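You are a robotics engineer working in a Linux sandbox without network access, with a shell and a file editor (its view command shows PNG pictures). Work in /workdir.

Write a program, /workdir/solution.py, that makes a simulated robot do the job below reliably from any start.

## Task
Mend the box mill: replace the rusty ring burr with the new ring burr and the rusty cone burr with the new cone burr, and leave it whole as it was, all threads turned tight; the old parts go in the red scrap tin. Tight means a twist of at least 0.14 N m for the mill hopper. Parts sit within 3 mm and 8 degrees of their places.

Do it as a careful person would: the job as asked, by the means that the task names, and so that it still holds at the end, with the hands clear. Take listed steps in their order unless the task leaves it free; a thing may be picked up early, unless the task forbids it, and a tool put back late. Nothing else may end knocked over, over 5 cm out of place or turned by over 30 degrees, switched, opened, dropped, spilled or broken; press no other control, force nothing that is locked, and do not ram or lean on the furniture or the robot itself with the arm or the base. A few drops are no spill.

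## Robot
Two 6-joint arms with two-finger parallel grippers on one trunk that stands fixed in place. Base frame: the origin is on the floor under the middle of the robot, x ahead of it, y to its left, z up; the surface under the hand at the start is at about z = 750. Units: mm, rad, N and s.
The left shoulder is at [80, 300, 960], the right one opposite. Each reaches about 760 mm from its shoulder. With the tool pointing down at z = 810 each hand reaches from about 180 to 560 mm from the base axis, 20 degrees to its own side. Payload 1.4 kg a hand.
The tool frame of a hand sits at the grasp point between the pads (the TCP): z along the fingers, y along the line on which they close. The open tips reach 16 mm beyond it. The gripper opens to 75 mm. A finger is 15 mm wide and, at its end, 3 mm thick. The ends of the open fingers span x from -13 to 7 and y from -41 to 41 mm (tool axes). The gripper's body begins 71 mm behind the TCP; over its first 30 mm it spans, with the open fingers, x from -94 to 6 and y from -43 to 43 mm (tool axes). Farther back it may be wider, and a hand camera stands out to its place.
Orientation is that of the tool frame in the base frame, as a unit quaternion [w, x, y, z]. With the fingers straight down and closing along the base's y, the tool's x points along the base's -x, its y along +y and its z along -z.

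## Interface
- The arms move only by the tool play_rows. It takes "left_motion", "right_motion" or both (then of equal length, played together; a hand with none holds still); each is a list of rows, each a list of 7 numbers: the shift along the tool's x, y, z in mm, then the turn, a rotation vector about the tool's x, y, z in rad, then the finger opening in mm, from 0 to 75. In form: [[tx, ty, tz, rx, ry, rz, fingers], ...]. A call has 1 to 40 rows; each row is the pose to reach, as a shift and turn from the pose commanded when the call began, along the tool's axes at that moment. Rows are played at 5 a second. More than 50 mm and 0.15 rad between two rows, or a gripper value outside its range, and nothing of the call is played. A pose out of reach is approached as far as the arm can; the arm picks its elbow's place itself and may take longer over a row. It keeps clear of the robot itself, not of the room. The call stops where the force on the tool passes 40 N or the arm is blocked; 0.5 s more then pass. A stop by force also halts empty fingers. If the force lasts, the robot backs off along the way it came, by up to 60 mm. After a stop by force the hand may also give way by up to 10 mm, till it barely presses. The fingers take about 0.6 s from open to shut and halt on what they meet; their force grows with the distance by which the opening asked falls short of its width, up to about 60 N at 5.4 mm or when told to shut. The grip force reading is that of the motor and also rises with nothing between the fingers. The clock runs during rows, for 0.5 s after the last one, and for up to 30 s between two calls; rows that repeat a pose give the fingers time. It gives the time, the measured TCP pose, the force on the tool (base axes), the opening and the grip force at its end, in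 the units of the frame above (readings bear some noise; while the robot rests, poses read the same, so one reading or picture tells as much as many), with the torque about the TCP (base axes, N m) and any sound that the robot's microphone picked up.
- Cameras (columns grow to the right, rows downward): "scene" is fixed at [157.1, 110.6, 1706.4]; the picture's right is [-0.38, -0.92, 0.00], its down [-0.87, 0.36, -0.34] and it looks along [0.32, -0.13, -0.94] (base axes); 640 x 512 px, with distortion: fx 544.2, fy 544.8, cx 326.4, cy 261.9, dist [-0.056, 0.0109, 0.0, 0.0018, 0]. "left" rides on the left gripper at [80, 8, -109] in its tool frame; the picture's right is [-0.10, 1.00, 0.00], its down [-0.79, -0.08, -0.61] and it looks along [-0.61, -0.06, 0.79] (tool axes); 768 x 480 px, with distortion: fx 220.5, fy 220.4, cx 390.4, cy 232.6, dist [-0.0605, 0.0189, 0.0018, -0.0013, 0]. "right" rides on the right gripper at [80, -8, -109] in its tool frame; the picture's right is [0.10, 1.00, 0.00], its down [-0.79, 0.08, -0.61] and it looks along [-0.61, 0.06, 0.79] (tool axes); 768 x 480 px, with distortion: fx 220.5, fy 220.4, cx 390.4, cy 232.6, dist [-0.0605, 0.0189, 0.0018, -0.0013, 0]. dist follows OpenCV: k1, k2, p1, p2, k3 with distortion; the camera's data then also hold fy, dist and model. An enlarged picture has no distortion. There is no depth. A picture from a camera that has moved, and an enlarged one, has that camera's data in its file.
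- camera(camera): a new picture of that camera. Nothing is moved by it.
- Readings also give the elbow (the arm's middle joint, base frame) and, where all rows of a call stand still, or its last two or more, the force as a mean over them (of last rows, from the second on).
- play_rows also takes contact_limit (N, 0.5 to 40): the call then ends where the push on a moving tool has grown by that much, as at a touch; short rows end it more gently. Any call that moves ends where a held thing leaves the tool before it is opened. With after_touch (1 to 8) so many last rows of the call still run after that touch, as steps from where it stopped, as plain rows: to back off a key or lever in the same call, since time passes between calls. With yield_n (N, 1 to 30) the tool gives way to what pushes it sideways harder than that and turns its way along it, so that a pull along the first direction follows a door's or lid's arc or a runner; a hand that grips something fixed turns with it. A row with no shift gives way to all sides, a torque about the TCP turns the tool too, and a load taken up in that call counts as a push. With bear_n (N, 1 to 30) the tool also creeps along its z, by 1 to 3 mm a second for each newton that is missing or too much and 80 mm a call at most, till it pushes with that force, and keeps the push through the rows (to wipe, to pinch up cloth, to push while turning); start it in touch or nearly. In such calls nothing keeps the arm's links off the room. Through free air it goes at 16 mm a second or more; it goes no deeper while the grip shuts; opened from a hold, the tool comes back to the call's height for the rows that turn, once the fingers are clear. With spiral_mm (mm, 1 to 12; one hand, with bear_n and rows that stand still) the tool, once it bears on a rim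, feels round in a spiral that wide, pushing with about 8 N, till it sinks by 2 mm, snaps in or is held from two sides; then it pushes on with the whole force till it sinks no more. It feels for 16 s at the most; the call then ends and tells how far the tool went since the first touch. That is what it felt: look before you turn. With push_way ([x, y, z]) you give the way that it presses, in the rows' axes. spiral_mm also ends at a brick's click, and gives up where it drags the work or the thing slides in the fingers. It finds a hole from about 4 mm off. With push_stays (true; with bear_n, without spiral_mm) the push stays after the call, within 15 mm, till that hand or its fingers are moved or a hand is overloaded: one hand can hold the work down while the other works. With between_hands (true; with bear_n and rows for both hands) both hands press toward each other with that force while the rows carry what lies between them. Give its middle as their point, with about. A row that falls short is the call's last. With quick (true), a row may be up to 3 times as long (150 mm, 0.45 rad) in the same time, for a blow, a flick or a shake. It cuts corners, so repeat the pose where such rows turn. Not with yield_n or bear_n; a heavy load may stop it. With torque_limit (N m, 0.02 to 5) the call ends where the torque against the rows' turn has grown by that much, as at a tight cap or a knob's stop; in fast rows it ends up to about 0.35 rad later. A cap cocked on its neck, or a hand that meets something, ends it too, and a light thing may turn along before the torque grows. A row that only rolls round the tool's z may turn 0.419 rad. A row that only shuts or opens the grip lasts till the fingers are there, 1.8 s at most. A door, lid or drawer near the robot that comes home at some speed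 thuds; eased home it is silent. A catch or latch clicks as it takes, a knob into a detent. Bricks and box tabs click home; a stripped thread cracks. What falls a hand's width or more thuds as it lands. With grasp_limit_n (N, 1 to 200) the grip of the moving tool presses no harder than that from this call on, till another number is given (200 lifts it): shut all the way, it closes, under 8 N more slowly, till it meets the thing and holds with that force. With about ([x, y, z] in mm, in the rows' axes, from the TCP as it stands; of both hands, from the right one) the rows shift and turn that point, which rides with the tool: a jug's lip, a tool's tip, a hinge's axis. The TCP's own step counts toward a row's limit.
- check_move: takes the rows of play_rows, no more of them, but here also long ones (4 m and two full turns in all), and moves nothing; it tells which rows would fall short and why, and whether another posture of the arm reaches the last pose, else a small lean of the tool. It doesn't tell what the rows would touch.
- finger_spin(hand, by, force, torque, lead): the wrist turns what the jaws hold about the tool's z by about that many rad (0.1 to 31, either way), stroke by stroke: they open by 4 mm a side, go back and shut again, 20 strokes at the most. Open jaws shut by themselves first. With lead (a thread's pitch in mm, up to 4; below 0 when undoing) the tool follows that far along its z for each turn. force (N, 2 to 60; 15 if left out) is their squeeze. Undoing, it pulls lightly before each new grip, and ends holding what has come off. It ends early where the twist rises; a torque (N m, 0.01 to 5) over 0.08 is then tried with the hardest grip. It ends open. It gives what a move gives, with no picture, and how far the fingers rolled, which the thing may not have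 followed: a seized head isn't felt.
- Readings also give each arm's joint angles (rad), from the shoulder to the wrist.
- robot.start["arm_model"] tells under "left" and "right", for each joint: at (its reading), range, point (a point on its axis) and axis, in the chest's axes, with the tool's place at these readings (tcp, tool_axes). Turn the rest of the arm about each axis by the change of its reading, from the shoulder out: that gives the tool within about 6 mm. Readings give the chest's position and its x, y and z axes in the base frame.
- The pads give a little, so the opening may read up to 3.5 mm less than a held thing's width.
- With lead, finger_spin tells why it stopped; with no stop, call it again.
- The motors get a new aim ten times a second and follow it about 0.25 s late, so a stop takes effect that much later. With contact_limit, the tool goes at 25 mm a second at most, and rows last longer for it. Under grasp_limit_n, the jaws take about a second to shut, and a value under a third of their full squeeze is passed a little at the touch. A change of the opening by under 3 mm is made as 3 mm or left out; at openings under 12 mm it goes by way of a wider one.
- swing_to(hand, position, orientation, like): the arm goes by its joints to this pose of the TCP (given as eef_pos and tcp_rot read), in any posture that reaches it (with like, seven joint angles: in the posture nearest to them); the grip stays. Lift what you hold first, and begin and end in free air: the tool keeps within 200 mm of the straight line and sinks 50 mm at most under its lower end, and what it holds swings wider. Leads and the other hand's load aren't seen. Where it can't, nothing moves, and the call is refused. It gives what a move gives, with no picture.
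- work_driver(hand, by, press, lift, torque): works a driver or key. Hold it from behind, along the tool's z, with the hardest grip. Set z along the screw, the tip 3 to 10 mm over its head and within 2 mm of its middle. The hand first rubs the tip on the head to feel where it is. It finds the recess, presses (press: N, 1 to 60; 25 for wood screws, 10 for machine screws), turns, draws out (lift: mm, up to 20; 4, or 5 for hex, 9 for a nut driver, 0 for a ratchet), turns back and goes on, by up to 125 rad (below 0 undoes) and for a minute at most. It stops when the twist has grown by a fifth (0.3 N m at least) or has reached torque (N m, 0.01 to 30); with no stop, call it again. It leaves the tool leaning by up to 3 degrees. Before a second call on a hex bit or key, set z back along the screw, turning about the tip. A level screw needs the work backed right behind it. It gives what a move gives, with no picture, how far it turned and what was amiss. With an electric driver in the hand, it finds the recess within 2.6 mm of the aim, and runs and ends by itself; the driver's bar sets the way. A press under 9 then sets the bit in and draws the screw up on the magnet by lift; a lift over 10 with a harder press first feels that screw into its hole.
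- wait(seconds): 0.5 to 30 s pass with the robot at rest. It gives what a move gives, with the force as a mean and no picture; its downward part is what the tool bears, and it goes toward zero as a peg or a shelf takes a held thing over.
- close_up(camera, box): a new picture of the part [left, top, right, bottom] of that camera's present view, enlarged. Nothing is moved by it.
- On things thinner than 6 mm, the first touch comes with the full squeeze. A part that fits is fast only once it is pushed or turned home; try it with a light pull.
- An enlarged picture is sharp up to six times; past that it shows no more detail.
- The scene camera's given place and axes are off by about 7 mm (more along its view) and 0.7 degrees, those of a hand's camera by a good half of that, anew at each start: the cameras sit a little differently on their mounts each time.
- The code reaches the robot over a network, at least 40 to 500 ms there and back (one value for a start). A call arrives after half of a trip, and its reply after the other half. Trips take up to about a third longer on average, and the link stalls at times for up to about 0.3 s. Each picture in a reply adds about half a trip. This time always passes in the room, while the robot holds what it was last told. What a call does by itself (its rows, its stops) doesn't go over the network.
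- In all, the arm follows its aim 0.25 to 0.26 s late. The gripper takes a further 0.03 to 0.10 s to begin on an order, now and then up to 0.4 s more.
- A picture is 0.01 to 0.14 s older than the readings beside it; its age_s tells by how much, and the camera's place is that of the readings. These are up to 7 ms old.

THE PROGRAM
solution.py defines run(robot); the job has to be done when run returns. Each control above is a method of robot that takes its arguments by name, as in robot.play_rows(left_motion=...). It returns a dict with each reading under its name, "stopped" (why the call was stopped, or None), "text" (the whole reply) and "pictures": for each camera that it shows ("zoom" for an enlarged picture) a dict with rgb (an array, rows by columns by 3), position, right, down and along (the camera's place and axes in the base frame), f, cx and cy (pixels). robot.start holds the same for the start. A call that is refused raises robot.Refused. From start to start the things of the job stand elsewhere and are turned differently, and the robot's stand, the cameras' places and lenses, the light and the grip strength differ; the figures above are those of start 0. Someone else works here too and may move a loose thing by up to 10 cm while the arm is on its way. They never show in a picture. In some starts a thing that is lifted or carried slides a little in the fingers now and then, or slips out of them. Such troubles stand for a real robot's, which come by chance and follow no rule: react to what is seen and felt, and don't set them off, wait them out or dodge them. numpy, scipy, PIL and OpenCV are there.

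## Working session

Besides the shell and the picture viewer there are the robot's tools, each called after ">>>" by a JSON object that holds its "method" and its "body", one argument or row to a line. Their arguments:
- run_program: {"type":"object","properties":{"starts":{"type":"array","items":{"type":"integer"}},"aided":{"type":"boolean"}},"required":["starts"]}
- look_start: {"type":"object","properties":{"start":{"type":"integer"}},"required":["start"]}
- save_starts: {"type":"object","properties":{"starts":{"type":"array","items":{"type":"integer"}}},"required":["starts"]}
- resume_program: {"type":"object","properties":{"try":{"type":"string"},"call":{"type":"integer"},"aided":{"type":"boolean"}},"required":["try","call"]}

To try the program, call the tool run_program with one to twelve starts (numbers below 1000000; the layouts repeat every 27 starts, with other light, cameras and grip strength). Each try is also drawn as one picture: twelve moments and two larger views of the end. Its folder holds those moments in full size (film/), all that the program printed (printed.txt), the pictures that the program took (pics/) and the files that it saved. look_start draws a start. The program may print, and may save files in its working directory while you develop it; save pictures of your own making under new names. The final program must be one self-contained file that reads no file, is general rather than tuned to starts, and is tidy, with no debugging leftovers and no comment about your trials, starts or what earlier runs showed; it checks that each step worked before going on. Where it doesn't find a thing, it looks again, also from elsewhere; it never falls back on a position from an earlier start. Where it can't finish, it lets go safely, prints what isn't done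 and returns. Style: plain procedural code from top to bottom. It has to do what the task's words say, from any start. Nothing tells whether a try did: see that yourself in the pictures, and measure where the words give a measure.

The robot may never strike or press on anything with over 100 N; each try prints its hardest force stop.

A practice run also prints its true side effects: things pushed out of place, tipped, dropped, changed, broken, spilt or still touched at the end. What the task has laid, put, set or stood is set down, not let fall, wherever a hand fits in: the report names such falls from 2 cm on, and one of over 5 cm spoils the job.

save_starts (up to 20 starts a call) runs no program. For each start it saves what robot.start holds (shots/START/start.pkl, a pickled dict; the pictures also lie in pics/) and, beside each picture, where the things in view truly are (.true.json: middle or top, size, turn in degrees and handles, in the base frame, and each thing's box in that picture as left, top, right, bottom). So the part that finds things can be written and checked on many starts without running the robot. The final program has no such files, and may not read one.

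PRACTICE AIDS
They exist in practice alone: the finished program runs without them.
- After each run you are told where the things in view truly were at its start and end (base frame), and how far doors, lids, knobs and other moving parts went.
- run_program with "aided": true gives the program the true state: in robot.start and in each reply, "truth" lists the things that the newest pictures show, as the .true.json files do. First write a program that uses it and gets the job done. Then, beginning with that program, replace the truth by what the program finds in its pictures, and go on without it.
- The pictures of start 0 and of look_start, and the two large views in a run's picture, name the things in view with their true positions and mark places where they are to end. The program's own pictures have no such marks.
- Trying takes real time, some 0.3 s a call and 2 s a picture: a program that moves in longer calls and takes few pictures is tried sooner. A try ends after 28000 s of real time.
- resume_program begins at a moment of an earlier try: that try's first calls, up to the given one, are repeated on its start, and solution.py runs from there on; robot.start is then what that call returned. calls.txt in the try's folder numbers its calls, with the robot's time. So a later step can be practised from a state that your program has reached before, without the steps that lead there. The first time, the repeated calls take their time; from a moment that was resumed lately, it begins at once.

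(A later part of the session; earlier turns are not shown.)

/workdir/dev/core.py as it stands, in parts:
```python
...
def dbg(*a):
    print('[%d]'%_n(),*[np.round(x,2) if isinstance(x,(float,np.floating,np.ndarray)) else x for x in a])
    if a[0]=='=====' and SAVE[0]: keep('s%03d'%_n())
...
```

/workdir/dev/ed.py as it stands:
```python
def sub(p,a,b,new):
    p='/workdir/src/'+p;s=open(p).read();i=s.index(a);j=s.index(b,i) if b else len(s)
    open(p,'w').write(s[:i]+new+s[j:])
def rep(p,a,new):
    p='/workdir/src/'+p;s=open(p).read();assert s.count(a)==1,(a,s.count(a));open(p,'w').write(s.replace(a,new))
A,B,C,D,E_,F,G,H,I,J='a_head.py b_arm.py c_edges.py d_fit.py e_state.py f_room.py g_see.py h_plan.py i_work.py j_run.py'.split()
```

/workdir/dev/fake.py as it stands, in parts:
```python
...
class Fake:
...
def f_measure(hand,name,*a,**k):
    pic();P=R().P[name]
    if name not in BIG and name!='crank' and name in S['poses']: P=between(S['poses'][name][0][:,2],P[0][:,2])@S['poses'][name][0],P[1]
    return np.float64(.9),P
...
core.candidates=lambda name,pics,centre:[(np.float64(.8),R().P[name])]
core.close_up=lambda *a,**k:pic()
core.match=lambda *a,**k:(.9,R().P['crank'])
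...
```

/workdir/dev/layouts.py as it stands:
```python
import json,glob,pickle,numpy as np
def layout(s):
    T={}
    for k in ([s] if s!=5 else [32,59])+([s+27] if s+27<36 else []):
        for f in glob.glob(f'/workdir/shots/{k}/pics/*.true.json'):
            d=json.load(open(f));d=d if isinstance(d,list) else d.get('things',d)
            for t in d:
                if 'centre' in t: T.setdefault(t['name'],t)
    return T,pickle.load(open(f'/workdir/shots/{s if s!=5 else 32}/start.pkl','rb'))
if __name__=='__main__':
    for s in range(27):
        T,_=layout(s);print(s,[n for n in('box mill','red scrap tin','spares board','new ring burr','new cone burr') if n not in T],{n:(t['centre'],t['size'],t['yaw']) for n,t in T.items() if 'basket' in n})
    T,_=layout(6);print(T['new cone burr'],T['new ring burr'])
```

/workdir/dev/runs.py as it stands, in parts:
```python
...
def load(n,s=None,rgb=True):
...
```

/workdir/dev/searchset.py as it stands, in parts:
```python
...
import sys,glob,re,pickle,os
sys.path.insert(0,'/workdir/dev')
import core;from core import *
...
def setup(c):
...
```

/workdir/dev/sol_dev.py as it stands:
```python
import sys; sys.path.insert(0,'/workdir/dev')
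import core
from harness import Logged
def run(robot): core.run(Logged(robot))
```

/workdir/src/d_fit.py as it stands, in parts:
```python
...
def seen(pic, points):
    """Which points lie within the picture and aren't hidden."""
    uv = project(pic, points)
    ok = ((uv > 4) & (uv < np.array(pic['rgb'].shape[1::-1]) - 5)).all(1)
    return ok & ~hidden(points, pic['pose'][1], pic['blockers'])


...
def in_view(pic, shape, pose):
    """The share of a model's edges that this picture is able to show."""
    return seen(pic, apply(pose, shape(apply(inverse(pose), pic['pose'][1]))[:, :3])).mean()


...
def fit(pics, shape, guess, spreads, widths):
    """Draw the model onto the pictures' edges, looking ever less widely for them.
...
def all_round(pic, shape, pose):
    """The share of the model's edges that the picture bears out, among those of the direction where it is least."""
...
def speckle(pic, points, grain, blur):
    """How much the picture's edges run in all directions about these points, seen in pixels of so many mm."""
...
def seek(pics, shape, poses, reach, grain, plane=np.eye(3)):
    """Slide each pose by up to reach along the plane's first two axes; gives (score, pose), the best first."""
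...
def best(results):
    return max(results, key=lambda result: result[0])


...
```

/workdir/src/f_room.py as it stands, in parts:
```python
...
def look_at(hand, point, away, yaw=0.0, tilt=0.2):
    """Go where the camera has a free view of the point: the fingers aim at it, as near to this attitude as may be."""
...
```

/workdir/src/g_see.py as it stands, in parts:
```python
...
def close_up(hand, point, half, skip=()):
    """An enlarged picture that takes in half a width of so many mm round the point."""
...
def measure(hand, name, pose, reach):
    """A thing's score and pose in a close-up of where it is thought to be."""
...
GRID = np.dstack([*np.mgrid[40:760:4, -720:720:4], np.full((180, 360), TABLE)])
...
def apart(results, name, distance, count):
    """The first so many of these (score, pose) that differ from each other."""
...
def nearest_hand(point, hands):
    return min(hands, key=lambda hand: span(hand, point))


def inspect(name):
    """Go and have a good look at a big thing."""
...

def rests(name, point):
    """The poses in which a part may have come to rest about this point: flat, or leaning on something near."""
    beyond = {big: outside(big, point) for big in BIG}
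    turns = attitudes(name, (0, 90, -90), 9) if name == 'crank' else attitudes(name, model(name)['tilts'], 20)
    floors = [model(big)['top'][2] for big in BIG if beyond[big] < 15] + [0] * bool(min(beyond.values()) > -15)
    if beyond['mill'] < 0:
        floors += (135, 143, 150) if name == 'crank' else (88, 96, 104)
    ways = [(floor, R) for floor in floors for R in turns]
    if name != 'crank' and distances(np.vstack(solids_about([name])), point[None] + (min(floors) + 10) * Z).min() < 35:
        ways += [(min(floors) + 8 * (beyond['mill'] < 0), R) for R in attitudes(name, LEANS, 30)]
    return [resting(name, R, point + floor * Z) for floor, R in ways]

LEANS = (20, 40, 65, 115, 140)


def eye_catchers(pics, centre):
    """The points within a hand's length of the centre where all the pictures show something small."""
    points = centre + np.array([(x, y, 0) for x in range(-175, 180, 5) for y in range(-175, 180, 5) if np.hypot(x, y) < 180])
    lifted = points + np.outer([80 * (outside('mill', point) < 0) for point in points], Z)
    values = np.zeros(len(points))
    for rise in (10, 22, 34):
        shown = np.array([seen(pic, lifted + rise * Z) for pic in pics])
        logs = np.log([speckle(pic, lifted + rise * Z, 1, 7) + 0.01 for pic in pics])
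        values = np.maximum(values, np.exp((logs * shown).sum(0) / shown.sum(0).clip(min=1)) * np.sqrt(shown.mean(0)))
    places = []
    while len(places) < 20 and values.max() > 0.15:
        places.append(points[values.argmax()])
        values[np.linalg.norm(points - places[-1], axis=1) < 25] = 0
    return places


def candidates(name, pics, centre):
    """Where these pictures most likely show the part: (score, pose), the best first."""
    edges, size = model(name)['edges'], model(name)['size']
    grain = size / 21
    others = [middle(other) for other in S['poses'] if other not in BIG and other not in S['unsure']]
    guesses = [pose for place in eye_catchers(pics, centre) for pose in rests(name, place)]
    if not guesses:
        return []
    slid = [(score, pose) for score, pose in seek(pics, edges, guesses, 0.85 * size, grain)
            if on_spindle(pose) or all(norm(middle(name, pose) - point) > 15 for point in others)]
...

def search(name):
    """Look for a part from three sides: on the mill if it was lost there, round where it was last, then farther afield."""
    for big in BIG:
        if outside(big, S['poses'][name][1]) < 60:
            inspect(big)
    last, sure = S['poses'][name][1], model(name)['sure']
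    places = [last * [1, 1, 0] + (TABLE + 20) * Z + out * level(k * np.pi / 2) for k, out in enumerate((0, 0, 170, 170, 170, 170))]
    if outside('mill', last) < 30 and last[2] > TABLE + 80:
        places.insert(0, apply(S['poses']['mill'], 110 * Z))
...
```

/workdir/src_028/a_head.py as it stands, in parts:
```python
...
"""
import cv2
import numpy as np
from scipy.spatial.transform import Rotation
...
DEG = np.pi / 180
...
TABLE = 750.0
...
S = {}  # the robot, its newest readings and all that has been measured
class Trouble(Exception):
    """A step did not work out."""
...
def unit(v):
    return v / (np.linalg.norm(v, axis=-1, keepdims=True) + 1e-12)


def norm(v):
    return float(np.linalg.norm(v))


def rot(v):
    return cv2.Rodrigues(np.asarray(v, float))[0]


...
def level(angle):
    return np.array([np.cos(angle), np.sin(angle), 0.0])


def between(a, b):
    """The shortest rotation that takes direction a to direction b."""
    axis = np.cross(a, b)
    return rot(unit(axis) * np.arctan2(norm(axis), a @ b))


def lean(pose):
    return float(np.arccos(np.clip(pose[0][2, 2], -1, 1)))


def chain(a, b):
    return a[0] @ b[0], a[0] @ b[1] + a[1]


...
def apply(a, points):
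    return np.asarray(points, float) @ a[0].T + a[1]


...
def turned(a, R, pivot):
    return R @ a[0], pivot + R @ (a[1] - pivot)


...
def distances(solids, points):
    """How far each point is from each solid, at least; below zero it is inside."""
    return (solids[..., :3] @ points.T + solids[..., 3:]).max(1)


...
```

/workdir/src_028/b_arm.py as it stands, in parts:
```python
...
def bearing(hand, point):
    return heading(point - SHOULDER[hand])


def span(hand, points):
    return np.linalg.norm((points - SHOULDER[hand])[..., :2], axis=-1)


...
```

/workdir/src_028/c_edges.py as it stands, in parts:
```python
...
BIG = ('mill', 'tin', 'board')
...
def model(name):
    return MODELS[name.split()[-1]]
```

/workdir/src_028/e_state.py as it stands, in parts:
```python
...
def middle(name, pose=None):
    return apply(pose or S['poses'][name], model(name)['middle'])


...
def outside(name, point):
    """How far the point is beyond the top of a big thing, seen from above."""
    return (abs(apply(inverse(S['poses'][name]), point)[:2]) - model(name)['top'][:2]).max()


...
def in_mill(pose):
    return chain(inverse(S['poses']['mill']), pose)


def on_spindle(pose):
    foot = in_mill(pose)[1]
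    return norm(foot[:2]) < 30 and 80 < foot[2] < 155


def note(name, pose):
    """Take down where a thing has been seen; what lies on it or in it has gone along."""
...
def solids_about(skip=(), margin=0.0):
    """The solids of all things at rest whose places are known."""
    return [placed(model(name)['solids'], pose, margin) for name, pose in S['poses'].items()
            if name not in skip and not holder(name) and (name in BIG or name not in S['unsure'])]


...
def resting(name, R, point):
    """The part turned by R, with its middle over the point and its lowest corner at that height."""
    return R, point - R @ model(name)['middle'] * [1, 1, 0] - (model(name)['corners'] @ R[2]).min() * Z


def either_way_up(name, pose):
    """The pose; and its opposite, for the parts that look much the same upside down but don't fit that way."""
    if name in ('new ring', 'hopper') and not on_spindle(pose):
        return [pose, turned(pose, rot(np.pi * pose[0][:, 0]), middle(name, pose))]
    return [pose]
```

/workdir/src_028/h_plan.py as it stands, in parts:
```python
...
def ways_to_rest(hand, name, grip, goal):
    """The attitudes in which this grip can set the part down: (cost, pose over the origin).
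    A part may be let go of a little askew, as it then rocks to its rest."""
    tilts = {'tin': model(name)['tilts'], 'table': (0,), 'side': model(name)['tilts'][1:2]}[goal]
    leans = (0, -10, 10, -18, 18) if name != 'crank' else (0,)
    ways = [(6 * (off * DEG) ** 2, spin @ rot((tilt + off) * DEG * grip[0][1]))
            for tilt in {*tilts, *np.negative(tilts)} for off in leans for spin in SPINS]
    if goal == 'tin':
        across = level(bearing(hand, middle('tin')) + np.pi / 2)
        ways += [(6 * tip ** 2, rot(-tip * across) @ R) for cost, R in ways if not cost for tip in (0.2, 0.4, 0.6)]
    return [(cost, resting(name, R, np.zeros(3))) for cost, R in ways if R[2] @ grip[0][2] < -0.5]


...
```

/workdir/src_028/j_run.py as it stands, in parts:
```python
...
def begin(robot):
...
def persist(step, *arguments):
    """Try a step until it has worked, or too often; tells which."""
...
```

View /workdir/v.png

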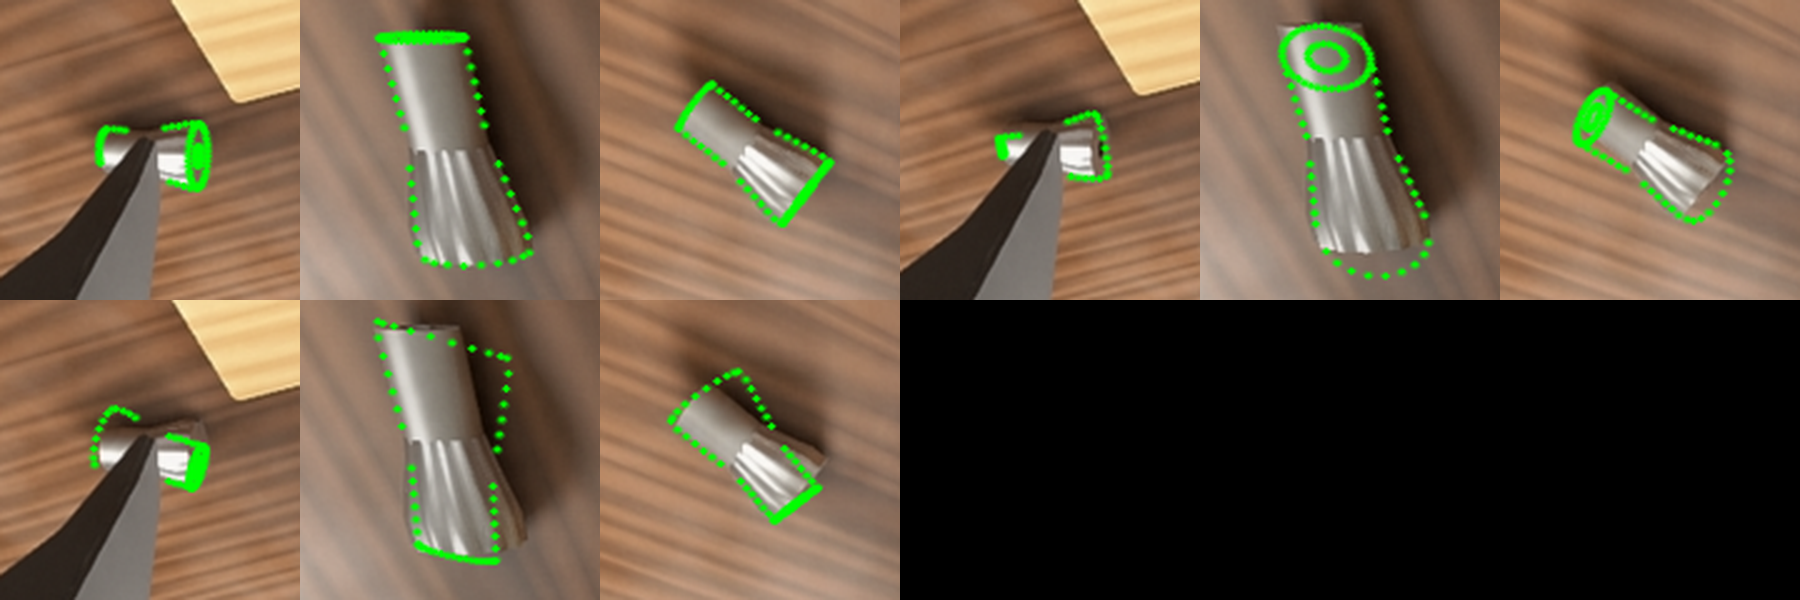

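```bash
cd /workdir; cat > /tmp/e2.py <<'EOF'
import sys;sys.path.insert(0,'/workdir/dev')
from ed import *
sub(G,"def rests(","def search(",'''def rests(name, point):
    """The poses in which a part may have come to rest about this point: flat, or leaning on something near."""
    beyond = {big: outside(big, point) for big in BIG}
    turns = attitudes(name, (0, 90, -90), 9) if name == 'crank' else attitudes(name, model(name)['tilts'], 20)
    floors = [model(big)['top'][2] for big in BIG if beyond[big] < 15] + [0] * bool(min(beyond.values()) > -15)
    if beyond['mill'] < 0:
        floors += (135, 143, 150) if name == 'crank' else (88, 96, 104)
    ways = [(floor, R) for floor in floors for R in turns]
    if name != 'crank' and distances(np.vstack(solids_about([name])), point[None] + (min(floors) + 10) * Z).min() < 35:
        ways += [(min(floors) + 8 * (beyond['mill'] < 0), R) for R in attitudes(name, (20, 40, 65, 115, 140), 30)]
    return [resting(name, R, point + floor * Z) for floor, R in ways]


def fallen_back(name):
    """The poses of a part that has dropped down the spindle."""
    return [chain(S['poses']['mill'], (R, (model(name)['home'] + rise) * Z))
            for R in attitudes(name, (0,), 4) for rise in (0, 4, 8)]


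def eye_catchers(pics, centre):
    """The points of the table within a hand's length of the centre over which all the pictures show something small."""
    points = GRID[np.linalg.norm((GRID - centre)[..., :2], axis=2) < 180]
    floors = points + np.outer([80 * (outside('mill', point) < 0) for point in points], Z)
    values = np.zeros(len(points))
    for rise in (10, 22, 34):
        shown = np.array([seen(pic, floors + rise * Z) for pic in pics])
        logs = np.log([speckle(pic, floors + rise * Z, 1, 7) + 0.01 for pic in pics])
        values = np.maximum(values, np.exp((logs * shown).sum(0) / shown.sum(0).clip(min=1)) * np.sqrt(shown.mean(0)))
    places = []
    while len(places) < 20 and values.max() > 0.15:
        places.append(points[values.argmax()])
        values[np.linalg.norm(points - places[-1], axis=1) < 25] = 0
    return places


def candidates(name, pics, centre):
    """Where these pictures most likely show the part: (score, pose), the best first."""
    edges, size = model(name)['edges'], model(name)['size']
    groups = [(rests(name, place), 0.85 * size, (3, 8)) for place in eye_catchers(pics, centre)]
    if outside('mill', centre) < 60:
        groups.append((fallen_back(name), 3, (1.5, 2)))
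    results = []
    for guesses, reach, spreads in groups:
        for _, guess in apart(seek(pics, edges, guesses, reach, size / 21), name, 8, 4):
            _, pose = fit(pics, edges, guess, spreads, size / 21 * np.array([1.7, 1.7, 1.2, 1.2, 0.8, 0.8]))
            shown = np.array([in_view(pic, edges, pose) for pic in pics])
            scores = [all_round(pic, edges, fit([pic], edges, pose, (1, 1), (0.8, 0.5, 0.3, 0.3))[1]) for pic in pics]
            results.append(((scores * (shown / 0.7).clip(max=1)) @ shown / max(shown.sum(), 1), pose))
    results = apart(sorted(results, key=lambda result: -result[0]), name, 8, 4)
    dbg('  candidates', name, *[np.r_[score, middle(name, pose), lean(pose) / DEG] for score, pose in results])
    return results


''')
EOF
python3 /tmp/e2.py; cat > /tmp/v3.py <<'EOF'
import sys,time;sys.path.insert(0,'/workdir/dev')
from searchset import *
C=pickle.load(open('/workdir/dev/searchset.pkl','rb'))
core.eye_catchers=lambda *a:[];core.dbg=lambda *a:None
for c in C:
    pics,centre=setup(c);name=c['name'];S['unsure'].add(name)
    if outside('mill',centre)<110:
        R=candidates(name,pics,S['poses']['mill'][1]);tc=np.array(c['truth']['centre'])
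        print('%-10s %-10s'%(c['tag'],name),'AXIS' if tc[2]>830 else '    ',tc,c['truth']['tilt'],['%.2f %s t%.0f'%(s,in_mill(p)[1].round(1),lean(p)/DEG) for s,p in R[:1]])
EOF
python3 /tmp/v3.py
```

```text
26/31/296  hopper          [ 537. -223.  775.] 0 ['0.07 [-2.9  2.  88.1] t1']
26/35/177  hopper     AXIS [474. -56. 878.] 25 ['0.15 [-5.1  0.4 86.6] t3']
26/35/189  hopper     AXIS [474. -56. 878.] 25 ['0.14 [-4.8 -0.3 87.2] t2']
26/35/201  hopper     AXIS [474. -56. 878.] 25 ['0.06 [-0.5  0.2 97.9] t2']
26/45/286  hopper          [393. 371. 775.] 0 ['0.07 [-4.4  1.1 88.6] t1']
26/49/83   new ring        [342. 161. 760.] 0 ['0.00 [-4.   1.5 85. ] t0']
26/49/233  new ring        [401. 152. 760.] 0 ['0.09 [-4.   0.4 87.8] t2']
26/50/263  hopper          [484.  54. 775.] 0 ['0.14 [-0.7  5.2 90. ] t1']
28/55/143  crank      AXIS [490. 253. 907.] 0 ['0.83 [  2.2   0.4 141.8] t1']
28/55/229  rusty cone AXIS [481. 286. 852.] 0 ['0.51 [ 2.2 -0.7 83.1] t0']
28/55/237  rusty cone AXIS [481. 286. 852.] 0 ['0.51 [ 1.7 -2.  83.4] t1']
28/55/247  rusty cone AXIS [481. 286. 852.] 0 ['0.56 [ 2.1 -2.  83. ] t1']
28/55/294  rusty cone AXIS [481. 286. 852.] 0 ['0.53 [ 0.3 -0.4 84.5] t0']
28/55/332  rusty ring AXIS [482. 286. 845.] 0 ['0.74 [ 2.9 -1.2 83.2] t1']
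28/57/120  crank      AXIS [521. 154. 907.] 0 ['0.79 [  3.9  -0.1 142.4] t1']
28/57/209  hopper     AXIS [549. 175. 864.] 0 ['0.87 [ 1.1 -1.5 87.7] t0']
28/57/256  hopper          [467. 226. 775.] 0 ['0.04 [-3.7 -1.9 93.1] t1']
28/57/278  rusty cone AXIS [548. 175. 852.] 0 ['0.40 [ 1.1 -0.9 83.6] t1']
28/57/295  rusty cone AXIS [548. 175. 852.] 0 ['0.39 [ 1.5 -0.4 83.8] t1']
28/57/310  rusty cone AXIS [548. 175. 852.] 0 ['0.44 [ 2.1 -0.  84.1] t1']
28/57/324  rusty cone AXIS [548. 175. 852.] 0 ['0.44 [ 2.9 -0.3 84. ] t0']
28/57/343  rusty cone AXIS [548. 175. 852.] 0 ['0.40 [ 2.1  0.4 84.2] t1']
28/61/114  new cone        [312. 112. 759.] 97 ['0.00 [-3.6 -2.2 85. ] t0']
28/63/110  crank           [473. 416. 760.] 93 ['0.11 [ -4.1  -0.9 148.4] t1']
28/65/122  crank           [429. 258. 760.] 93 ['0.13 [  3.6   1.7 139.5] t0']
28/66/190  hopper     AXIS [485. 190. 883.] 11 ['0.29 [  3.5  -0.8 102. ] t3']
28/66/225  rusty cone AXIS [484. 190. 852.] 0 ['0.41 [ 2.5  0.4 84.8] t1']
28/66/235  rusty cone AXIS [484. 190. 852.] 0 ['0.45 [-0.4  0.3 83.7] t0']
28/66/278  rusty ring AXIS [478. 192. 854.] 4 ['0.74 [-2.9  5.2 92.4] t4']
28/66/354  new cone        [476. -23. 771.] 0 ['0.50 [-1.8 -2.2 83.6] t1']
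28/66/360  new cone        [476. -23. 771.] 0 ['0.33 [-2.2 -2.6 84. ] t1']
28/68/274  rusty ring AXIS [513. 204. 845.] 0 ['0.60 [ 0.6 -1.7 84.7] t1']
28/68/363  rusty ring      [563.  23. 769.] 16 ['0.09 [-2.5  3.4 90.6] t0']
28/70/195  rusty cone AXIS [453. 183. 852.] 0 ['0.46 [ 1.4 -1.9 84.8] t1']
28/70/235  rusty ring AXIS [454. 183. 845.] 0 ['0.79 [ 0.6 -3.  84.2] t1']
28/70/309  new cone        [560. 347. 759.] 97 ['0.21 [-3.9  2.1 83.8] t0']
28/70/315  new cone        [560. 347. 759.] 97 ['0.22 [ 3.1  3.8 84.4] t0']
28/70/321  new cone        [560. 347. 759.] 97 ['0.16 [-4.2  3.  83.5] t1']
28/70/482  crank           [410. 347. 765.] 0 ['0.13 [  2.1   4.  147.5] t1']
28/71/140  crank           [428. 295. 765.] 0 ['0.04 [  0.9   0.5 149.9] t1']
28/71/215  rusty cone      [411. 240. 767.] 0 ['0.25 [-3.4 -1.6 85.3] t1']
28/71/254  rusty ring AXIS [497. 222. 845.] 0 ['0.80 [ 0.7 -2.1 84. ] t1']
28/71/427  crank           [427. 296. 765.] 0 ['0.08 [  1.1  -3.2 144.9] t1']
28/73/123  crank      AXIS [457. 231. 907.] 0 ['0.71 [  0.7  -0.5 142.5] t2']
28/73/210  rusty cone AXIS [478. 259. 852.] 0 ['0.33 [-2.6  0.  85.9] t1']
28/73/222  rusty cone AXIS [478. 259. 852.] 0 ['0.30 [-0.7  2.  84.1] t1']
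28/73/230  rusty cone AXIS [478. 259. 852.] 0 ['0.28 [-2.2 -0.3 85.3] t1']
28/73/239  rusty cone AXIS [478. 259. 852.] 0 ['0.16 [ 0.7  0.9 83.8] t1']
28/73/251  rusty cone AXIS [478. 259. 852.] 0 ['0.32 [-4.5  1.6 84.6] t1']
28/73/259  rusty cone AXIS [478. 259. 852.] 0 ['0.10 [-0.1 -3.2 84.1] t1']
28/73/265  rusty cone AXIS [478. 259. 852.] 0 ['0.36 [ 4.   0.9 84. ] t0']
28/73/277  rusty cone AXIS [478. 259. 852.] 0 ['0.32 [ 1.7 -1.7 85.5] t1']
28/73/307  rusty cone AXIS [478. 259. 852.] 0 ['0.31 [-1.2  2.4 92.1] t1']
28/73/326  rusty cone AXIS [478. 259. 852.] 0 ['0.38 [ 2.3 -1.7 84.4] t1']
28/73/338  rusty cone AXIS [478. 259. 852.] 0 ['0.25 [-2.4  1.3 85.2] t1']
28/73/346  rusty cone AXIS [478. 259. 852.] 0 ['0.30 [-0.8  1.7 84. ] t1']
28/74/157  crank           [452. 212. 760.] 93 ['0.18 [ -3.7  -0.5 141.1] t0']
28/74/192  crank           [421. 152. 760.] 93 ['0.12 [  2.3  -3.3 140.5] t1']
```

```bash
cd /workdir; cat > /tmp/e3.py <<'EOF'
import sys;sys.path.insert(0,'/workdir/dev')
from ed import *
rep(G,"""    groups = [(rests(name, place), 0.85 * size, (3, 8)) for place in eye_catchers(pics, centre)]
    if outside('mill', centre) < 60:
        groups.append((fallen_back(name), 3, (1.5, 2)))
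    results = []
    for guesses, reach, spreads in groups:
""","""    groups = [(rests(name, place), 0.85 * size, (3, 8), 0) for place in eye_catchers(pics, centre)]
    if on_spindle(S['poses'][name]):
        groups.append((fallen_back(name), 3, (1.5, 2), 0.15))
    results = []
    for guesses, reach, spreads, favour in groups:
""")
rep(G,"""            results.append(((scores * (shown / 0.7).clip(max=1)) @ shown / max(shown.sum(), 1), pose))
""","""            results.append((favour + (scores * (shown / 0.7).clip(max=1)) @ shown / max(shown.sum(), 1), pose))
""")
sub(G,"def search(",None,'''def scrutinize(hand, name, guess):
    """Go near, and see how surely this is the part; the rusty burrs are told from the new ones by their mottled skin."""
    shape = model(name)
    look_at(hand, middle(name, guess), 80)
    _, pose = measure(hand, name, guess, 10)
    pic = close_up(hand, middle(name, pose), shape['size'] + 4, [name])
    skin = apply(pose, (0.7 * shape['corners'] + 0.3 * shape['corners'][:, None]).reshape(-1, 3))
    skin = skin[seen(pic, skin)]
    if not len(skin) or in_view(pic, shape['edges'], pose) < 0.4:
        return 0.0, pose
    mottled = np.median(speckle(pic, skin, 1 / 3, 2))
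    dbg('  scrutiny', name, all_round(pic, shape['edges'], pose), 'mottled', mottled, middle(name, pose), lean(pose) / DEG)
    if name.startswith('new' if mottled > 0.135 else 'rusty'):
        return 0.0, pose
    return all_round(pic, shape['edges'], pose), pose


def search(name):
    """Look for a part from three sides: on the mill if it was lost there, round where it was last, then farther afield."""
    for big in BIG:
        if outside(big, S['poses'][name][1]) < 60:
            inspect(big)
    last = S['poses'][name][1]
    places = [last * [1, 1, 0] + (TABLE + 20) * Z + out * level(k * np.pi / 2) for k, out in enumerate((0, 0, 170, 170, 170, 170))]
    if outside('mill', last) < 30 and last[2] > TABLE + 80:
        places.insert(0, apply(S['poses']['mill'], 110 * Z))
    for k, place in enumerate(places):
        hand, pics, results = nearest_hand(place, S['calibrated']), [], [(0.7, None)]
        if not 150 < span(hand, place) < 700:
            continue
        for yaw in (0.4, -1.2, 1.2) if k % 2 else (-0.8, 0.8, 0):
            look_at(hand, place, 150, yaw, 0.25)
            pics.append(close_up(hand, place, 150, [name]))
        for likely, guess in candidates(name, pics, place):
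            if likely > max(0.25, best(results)[0] - 0.75):
                with suppress(Trouble):
                    proof, pose = scrutinize(hand, name, guess)
                    results.append((likely + proof if proof > 0.2 else 0, pose))
        if best(results)[1]:
            note(name, best(results)[1])
            return
    raise Trouble('the %s is nowhere to be seen' % name)
''')
rep(A,"import cv2\n","from contextlib import suppress\n\nimport cv2\n")
sub(E_,"def either_way_up(",None,'''def either_way_up(name, pose):
    """The pose; and its opposite, for the parts that look much the same upside down but don't fit that way."""
    if name not in ('new ring', 'hopper'):
        return [pose]
    ways = [pose, turned(pose, rot(np.pi * pose[0][:, 0]), middle(name, pose))]
    return [min(ways, key=lean)] if on_spindle((pose[0], middle(name, pose))) else ways
''')
rep(H,"leans = (0, -10, 10, -18, 18) if name != 'crank' else (0,)","leans = (0, -10, 10, -18, 18) if name != 'crank' or abs(grip[0][1, 0]) > 0.9 else (0,)")
EOF
python3 /tmp/e3.py; cat > /tmp/t3.py <<'EOF'
import sys,time; sys.path.insert(0,'/workdir/dev')
import fake,core,io,contextlib
from core import *
def one(a):
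    k,name,tilt,yaw,dx,dy=a
    r=fake.Fake(k);buf=io.StringIO()
    with contextlib.redirect_stdout(buf):
        begin(r);persist(get_ready);persist(study_mill)
        m=S['poses']['mill'][1];u=level(bearing(S['worker'],m));p=m+dx*u+dy*np.cross(Z,u)
        R=rot(yaw*DEG*Z)@rot(tilt*DEG*(X if name=='crank' else Y));P=resting(name,R,p)
        r.P[name]=S['poses'][name]=P
        buf.truncate(0);ok=persist(bring,name,'table')
    L=[l for l in buf.getvalue().split('\n') if 'PLAN' in l or 'Trouble' in l]
    return '%s %s '%(a,ok)+' '.join(l.split('-> ')[1][:5] if 'PLAN' in l else l[9:24] for l in L)[:150]
from multiprocessing import Pool
A=[(0,'crank',90,yaw,dx,dy) for dx,dy in((-130,0),(-20,140)) for yaw in range(0,360,45)]
for l in Pool(2).imap(one,A): print(l,flush=True)
EOF
timeout 550 python3 /tmp/t3.py
```

```text
(0, 'crank', 90, 0, -130, 0) True table table
(0, 'crank', 90, 45, -130, 0) True side  side  table table
(0, 'crank', 90, 90, -130, 0) True side  side  table table
(0, 'crank', 90, 135, -130, 0) True side  side  table table
(0, 'crank', 90, 180, -130, 0) True table table
(0, 'crank', 90, 225, -130, 0) True table table
(0, 'crank', 90, 270, -130, 0) True side  side  table table
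(0, 'crank', 90, 315, -130, 0) True table table
(0, 'crank', 90, 0, -20, 140) True side  side  table table
(0, 'crank', 90, 45, -20, 140) True side  side  table table
(0, 'crank', 90, 90, -20, 140) True side  side  table table
(0, 'crank', 90, 135, -20, 140) True side  side  table table
(0, 'crank', 90, 180, -20, 140) True side  side  table table
(0, 'crank', 90, 225, -20, 140) True table table
(0, 'crank', 90, 270, -20, 140) True table table
(0, 'crank', 90, 315, -20, 140) True table table
```

```bash
cd /workdir; timeout 550 python3 dev/fake.py q 0 4 15; python3 dev/build.py; cp dev/sol_dev.py solution.py; cat > /tmp/v4.py <<'EOF'
import sys,time;sys.path.insert(0,'/workdir/dev')
from searchset import *
C=pickle.load(open('/workdir/dev/searchset.pkl','rb'))
for c in C[::24]:
    pics,centre=setup(c);name=c['name'];S['unsure'].add(name);t=time.time();print(c['tag'],c['truth']['centre'],c['truth']['tilt'])
    R=candidates(name,pics,centre);print('%.0fs'%(time.time()-t))
EOF
python3 /tmp/v4.py
```

```text
##### 0 calls 41 pics 17 t 81 cpu 2 {'basket': 164} plans 0
     File "/workdir/dev/fake.py", line 74, in <module>
     File "/workdir/src/j_run.py", line 124, in run
     File "/workdir/src/j_run.py", line 79, in persist
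     File "/workdir/src/i_work.py", line 172, in bring
     File "/workdir/src/g_see.py", line 314, in search
     File "/workdir/src/g_see.py", line 285, in scrutinize
     File "/workdir/src/d_fit.py", line 36, in seen
     File "/workdir/src/d_fit.py", line 20, in project
   TypeError: 'NoneType' object is not subscriptable
##### 4 calls 30 pics 13 t 58 cpu 2 {'basket': 81} plans 0
     File "/workdir/dev/fake.py", line 74, in <module>
     File "/workdir/src/j_run.py", line 124, in run
     File "/workdir/src/j_run.py", line 79, in persist
     File "/workdir/src/i_work.py", line 172, in bring
     File "/workdir/src/g_see.py", line 314, in search
     File "/workdir/src/g_see.py", line 285, in scrutinize
     File "/workdir/src/d_fit.py", line 36, in seen
     File "/workdir/src/d_fit.py", line 20, in project
   TypeError: 'NoneType' object is not subscriptable
##### 15 calls 41 pics 17 t 82 cpu 2 {} plans 0
     File "/workdir/dev/fake.py", line 74, in <module>
     File "/workdir/src/j_run.py", line 124, in run
     File "/workdir/src/j_run.py", line 79, in persist
     File "/workdir/src/i_work.py", line 172, in bring
     File "/workdir/src/g_see.py", line 314, in search
     File "/workdir/src/g_see.py", line 285, in scrutinize
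     File "/workdir/src/d_fit.py", line 36, in seen
     File "/workdir/src/d_fit.py", line 20, in project
   TypeError: 'NoneType' object is not subscriptable
unused between
1718 lines; longest 132 ; >130: 4
24/0/49 [485.0, -137.0, 776.0] 0
[0]   candidates new ring [   0.71  475.26 -139.68  776.58    0.45] [   0.35  474.84 -140.37  778.92  171.72] [   0.32  479.71 -136.45  770.4     7.26] [   0.29  492.22 -133.24  772.08  112.79]
17s
26/50/49 [509.0, -120.0, 776.0] 0
[0]   candidates new ring [   0.79  498.81 -126.57  776.44    1.35] [   0.33  498.25 -127.28  778.95  172.6 ] [  0.27 661.54   1.18 771.83  97.95] [   0.23  499.91 -126.23  785.78  140.78]
17s
28/55/271 [481.0, 286.0, 852.0] 0
[0]   candidates rusty cone [  0.29 559.96 126.87 759.53  94.34] [  0.27 504.83 274.17 840.42  94.11] [  0.23 509.49 266.3  856.1   25.28] [  0.23 549.19 139.42 764.65   4.53]
9s
28/65/39 [475.0, -180.0, 771.0] 40
[0]   candidates new ring [   0.7   480.97 -180.73  771.28   38.86] [   0.32  481.9  -180.63  771.93  143.95] [   0.25  485.5  -182.06  759.72  170.59] [  0.23 552.05  38.51 767.78 106.34]
17s
28/68/349 [563.0, 23.0, 769.0] 16
[0]   candidates rusty ring [  0.68 549.35  35.51 773.2   14.07] [  0.38 546.92  22.68 779.15  64.2 ] [  0.34 537.39  11.87 774.86 142.39] [  0.34 537.19   9.68 776.34  36.13]
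18s
28/73/70 [435.0, 40.0, 760.0] 0
[0]   candidates new ring [  0.7  438.88  43.23 759.38   1.08] [  0.42 438.99  43.46 760.23 172.89] [  0.36 443.09  40.81 773.54  95.05] [  0.32 443.98  39.92 771.72  92.07]
21s
```

```bash
cd /workdir; python3 - <<'EOF'
import sys;sys.path.insert(0,'/workdir/dev')
from ed import *
sub(A,"def between(","def lean(","")
s=open('/workdir/dev/core.py').read()
s+='''def between(a, b):
    axis = np.cross(a, b)
    return rot(unit(axis) * np.arctan2(norm(axis), a @ b))
'''
open('/workdir/dev/core.py','w').write(s)
s=open('/workdir/dev/fake.py').read()
s=s.replace("core.close_up=","core.scrutinize=lambda hand,name,g:(look_at(hand,middle(name,g),80),f_measure(hand,name))[1]\ncore.close_up=")
open('/workdir/dev/fake.py','w').write(s)
EOF
timeout 550 python3 dev/fake.py q 0 4 15; python3 dev/build.py
```

```text
##### 0 calls 296 pics 94 t 519 cpu 23 {'basket': 127} plans 20
##### 4 calls 286 pics 90 t 507 cpu 19 {'basket': 81} plans 20
##### 15 calls 312 pics 98 t 553 cpu 32 {} plans 22
1712 lines; longest 132 ; >130: 4
```

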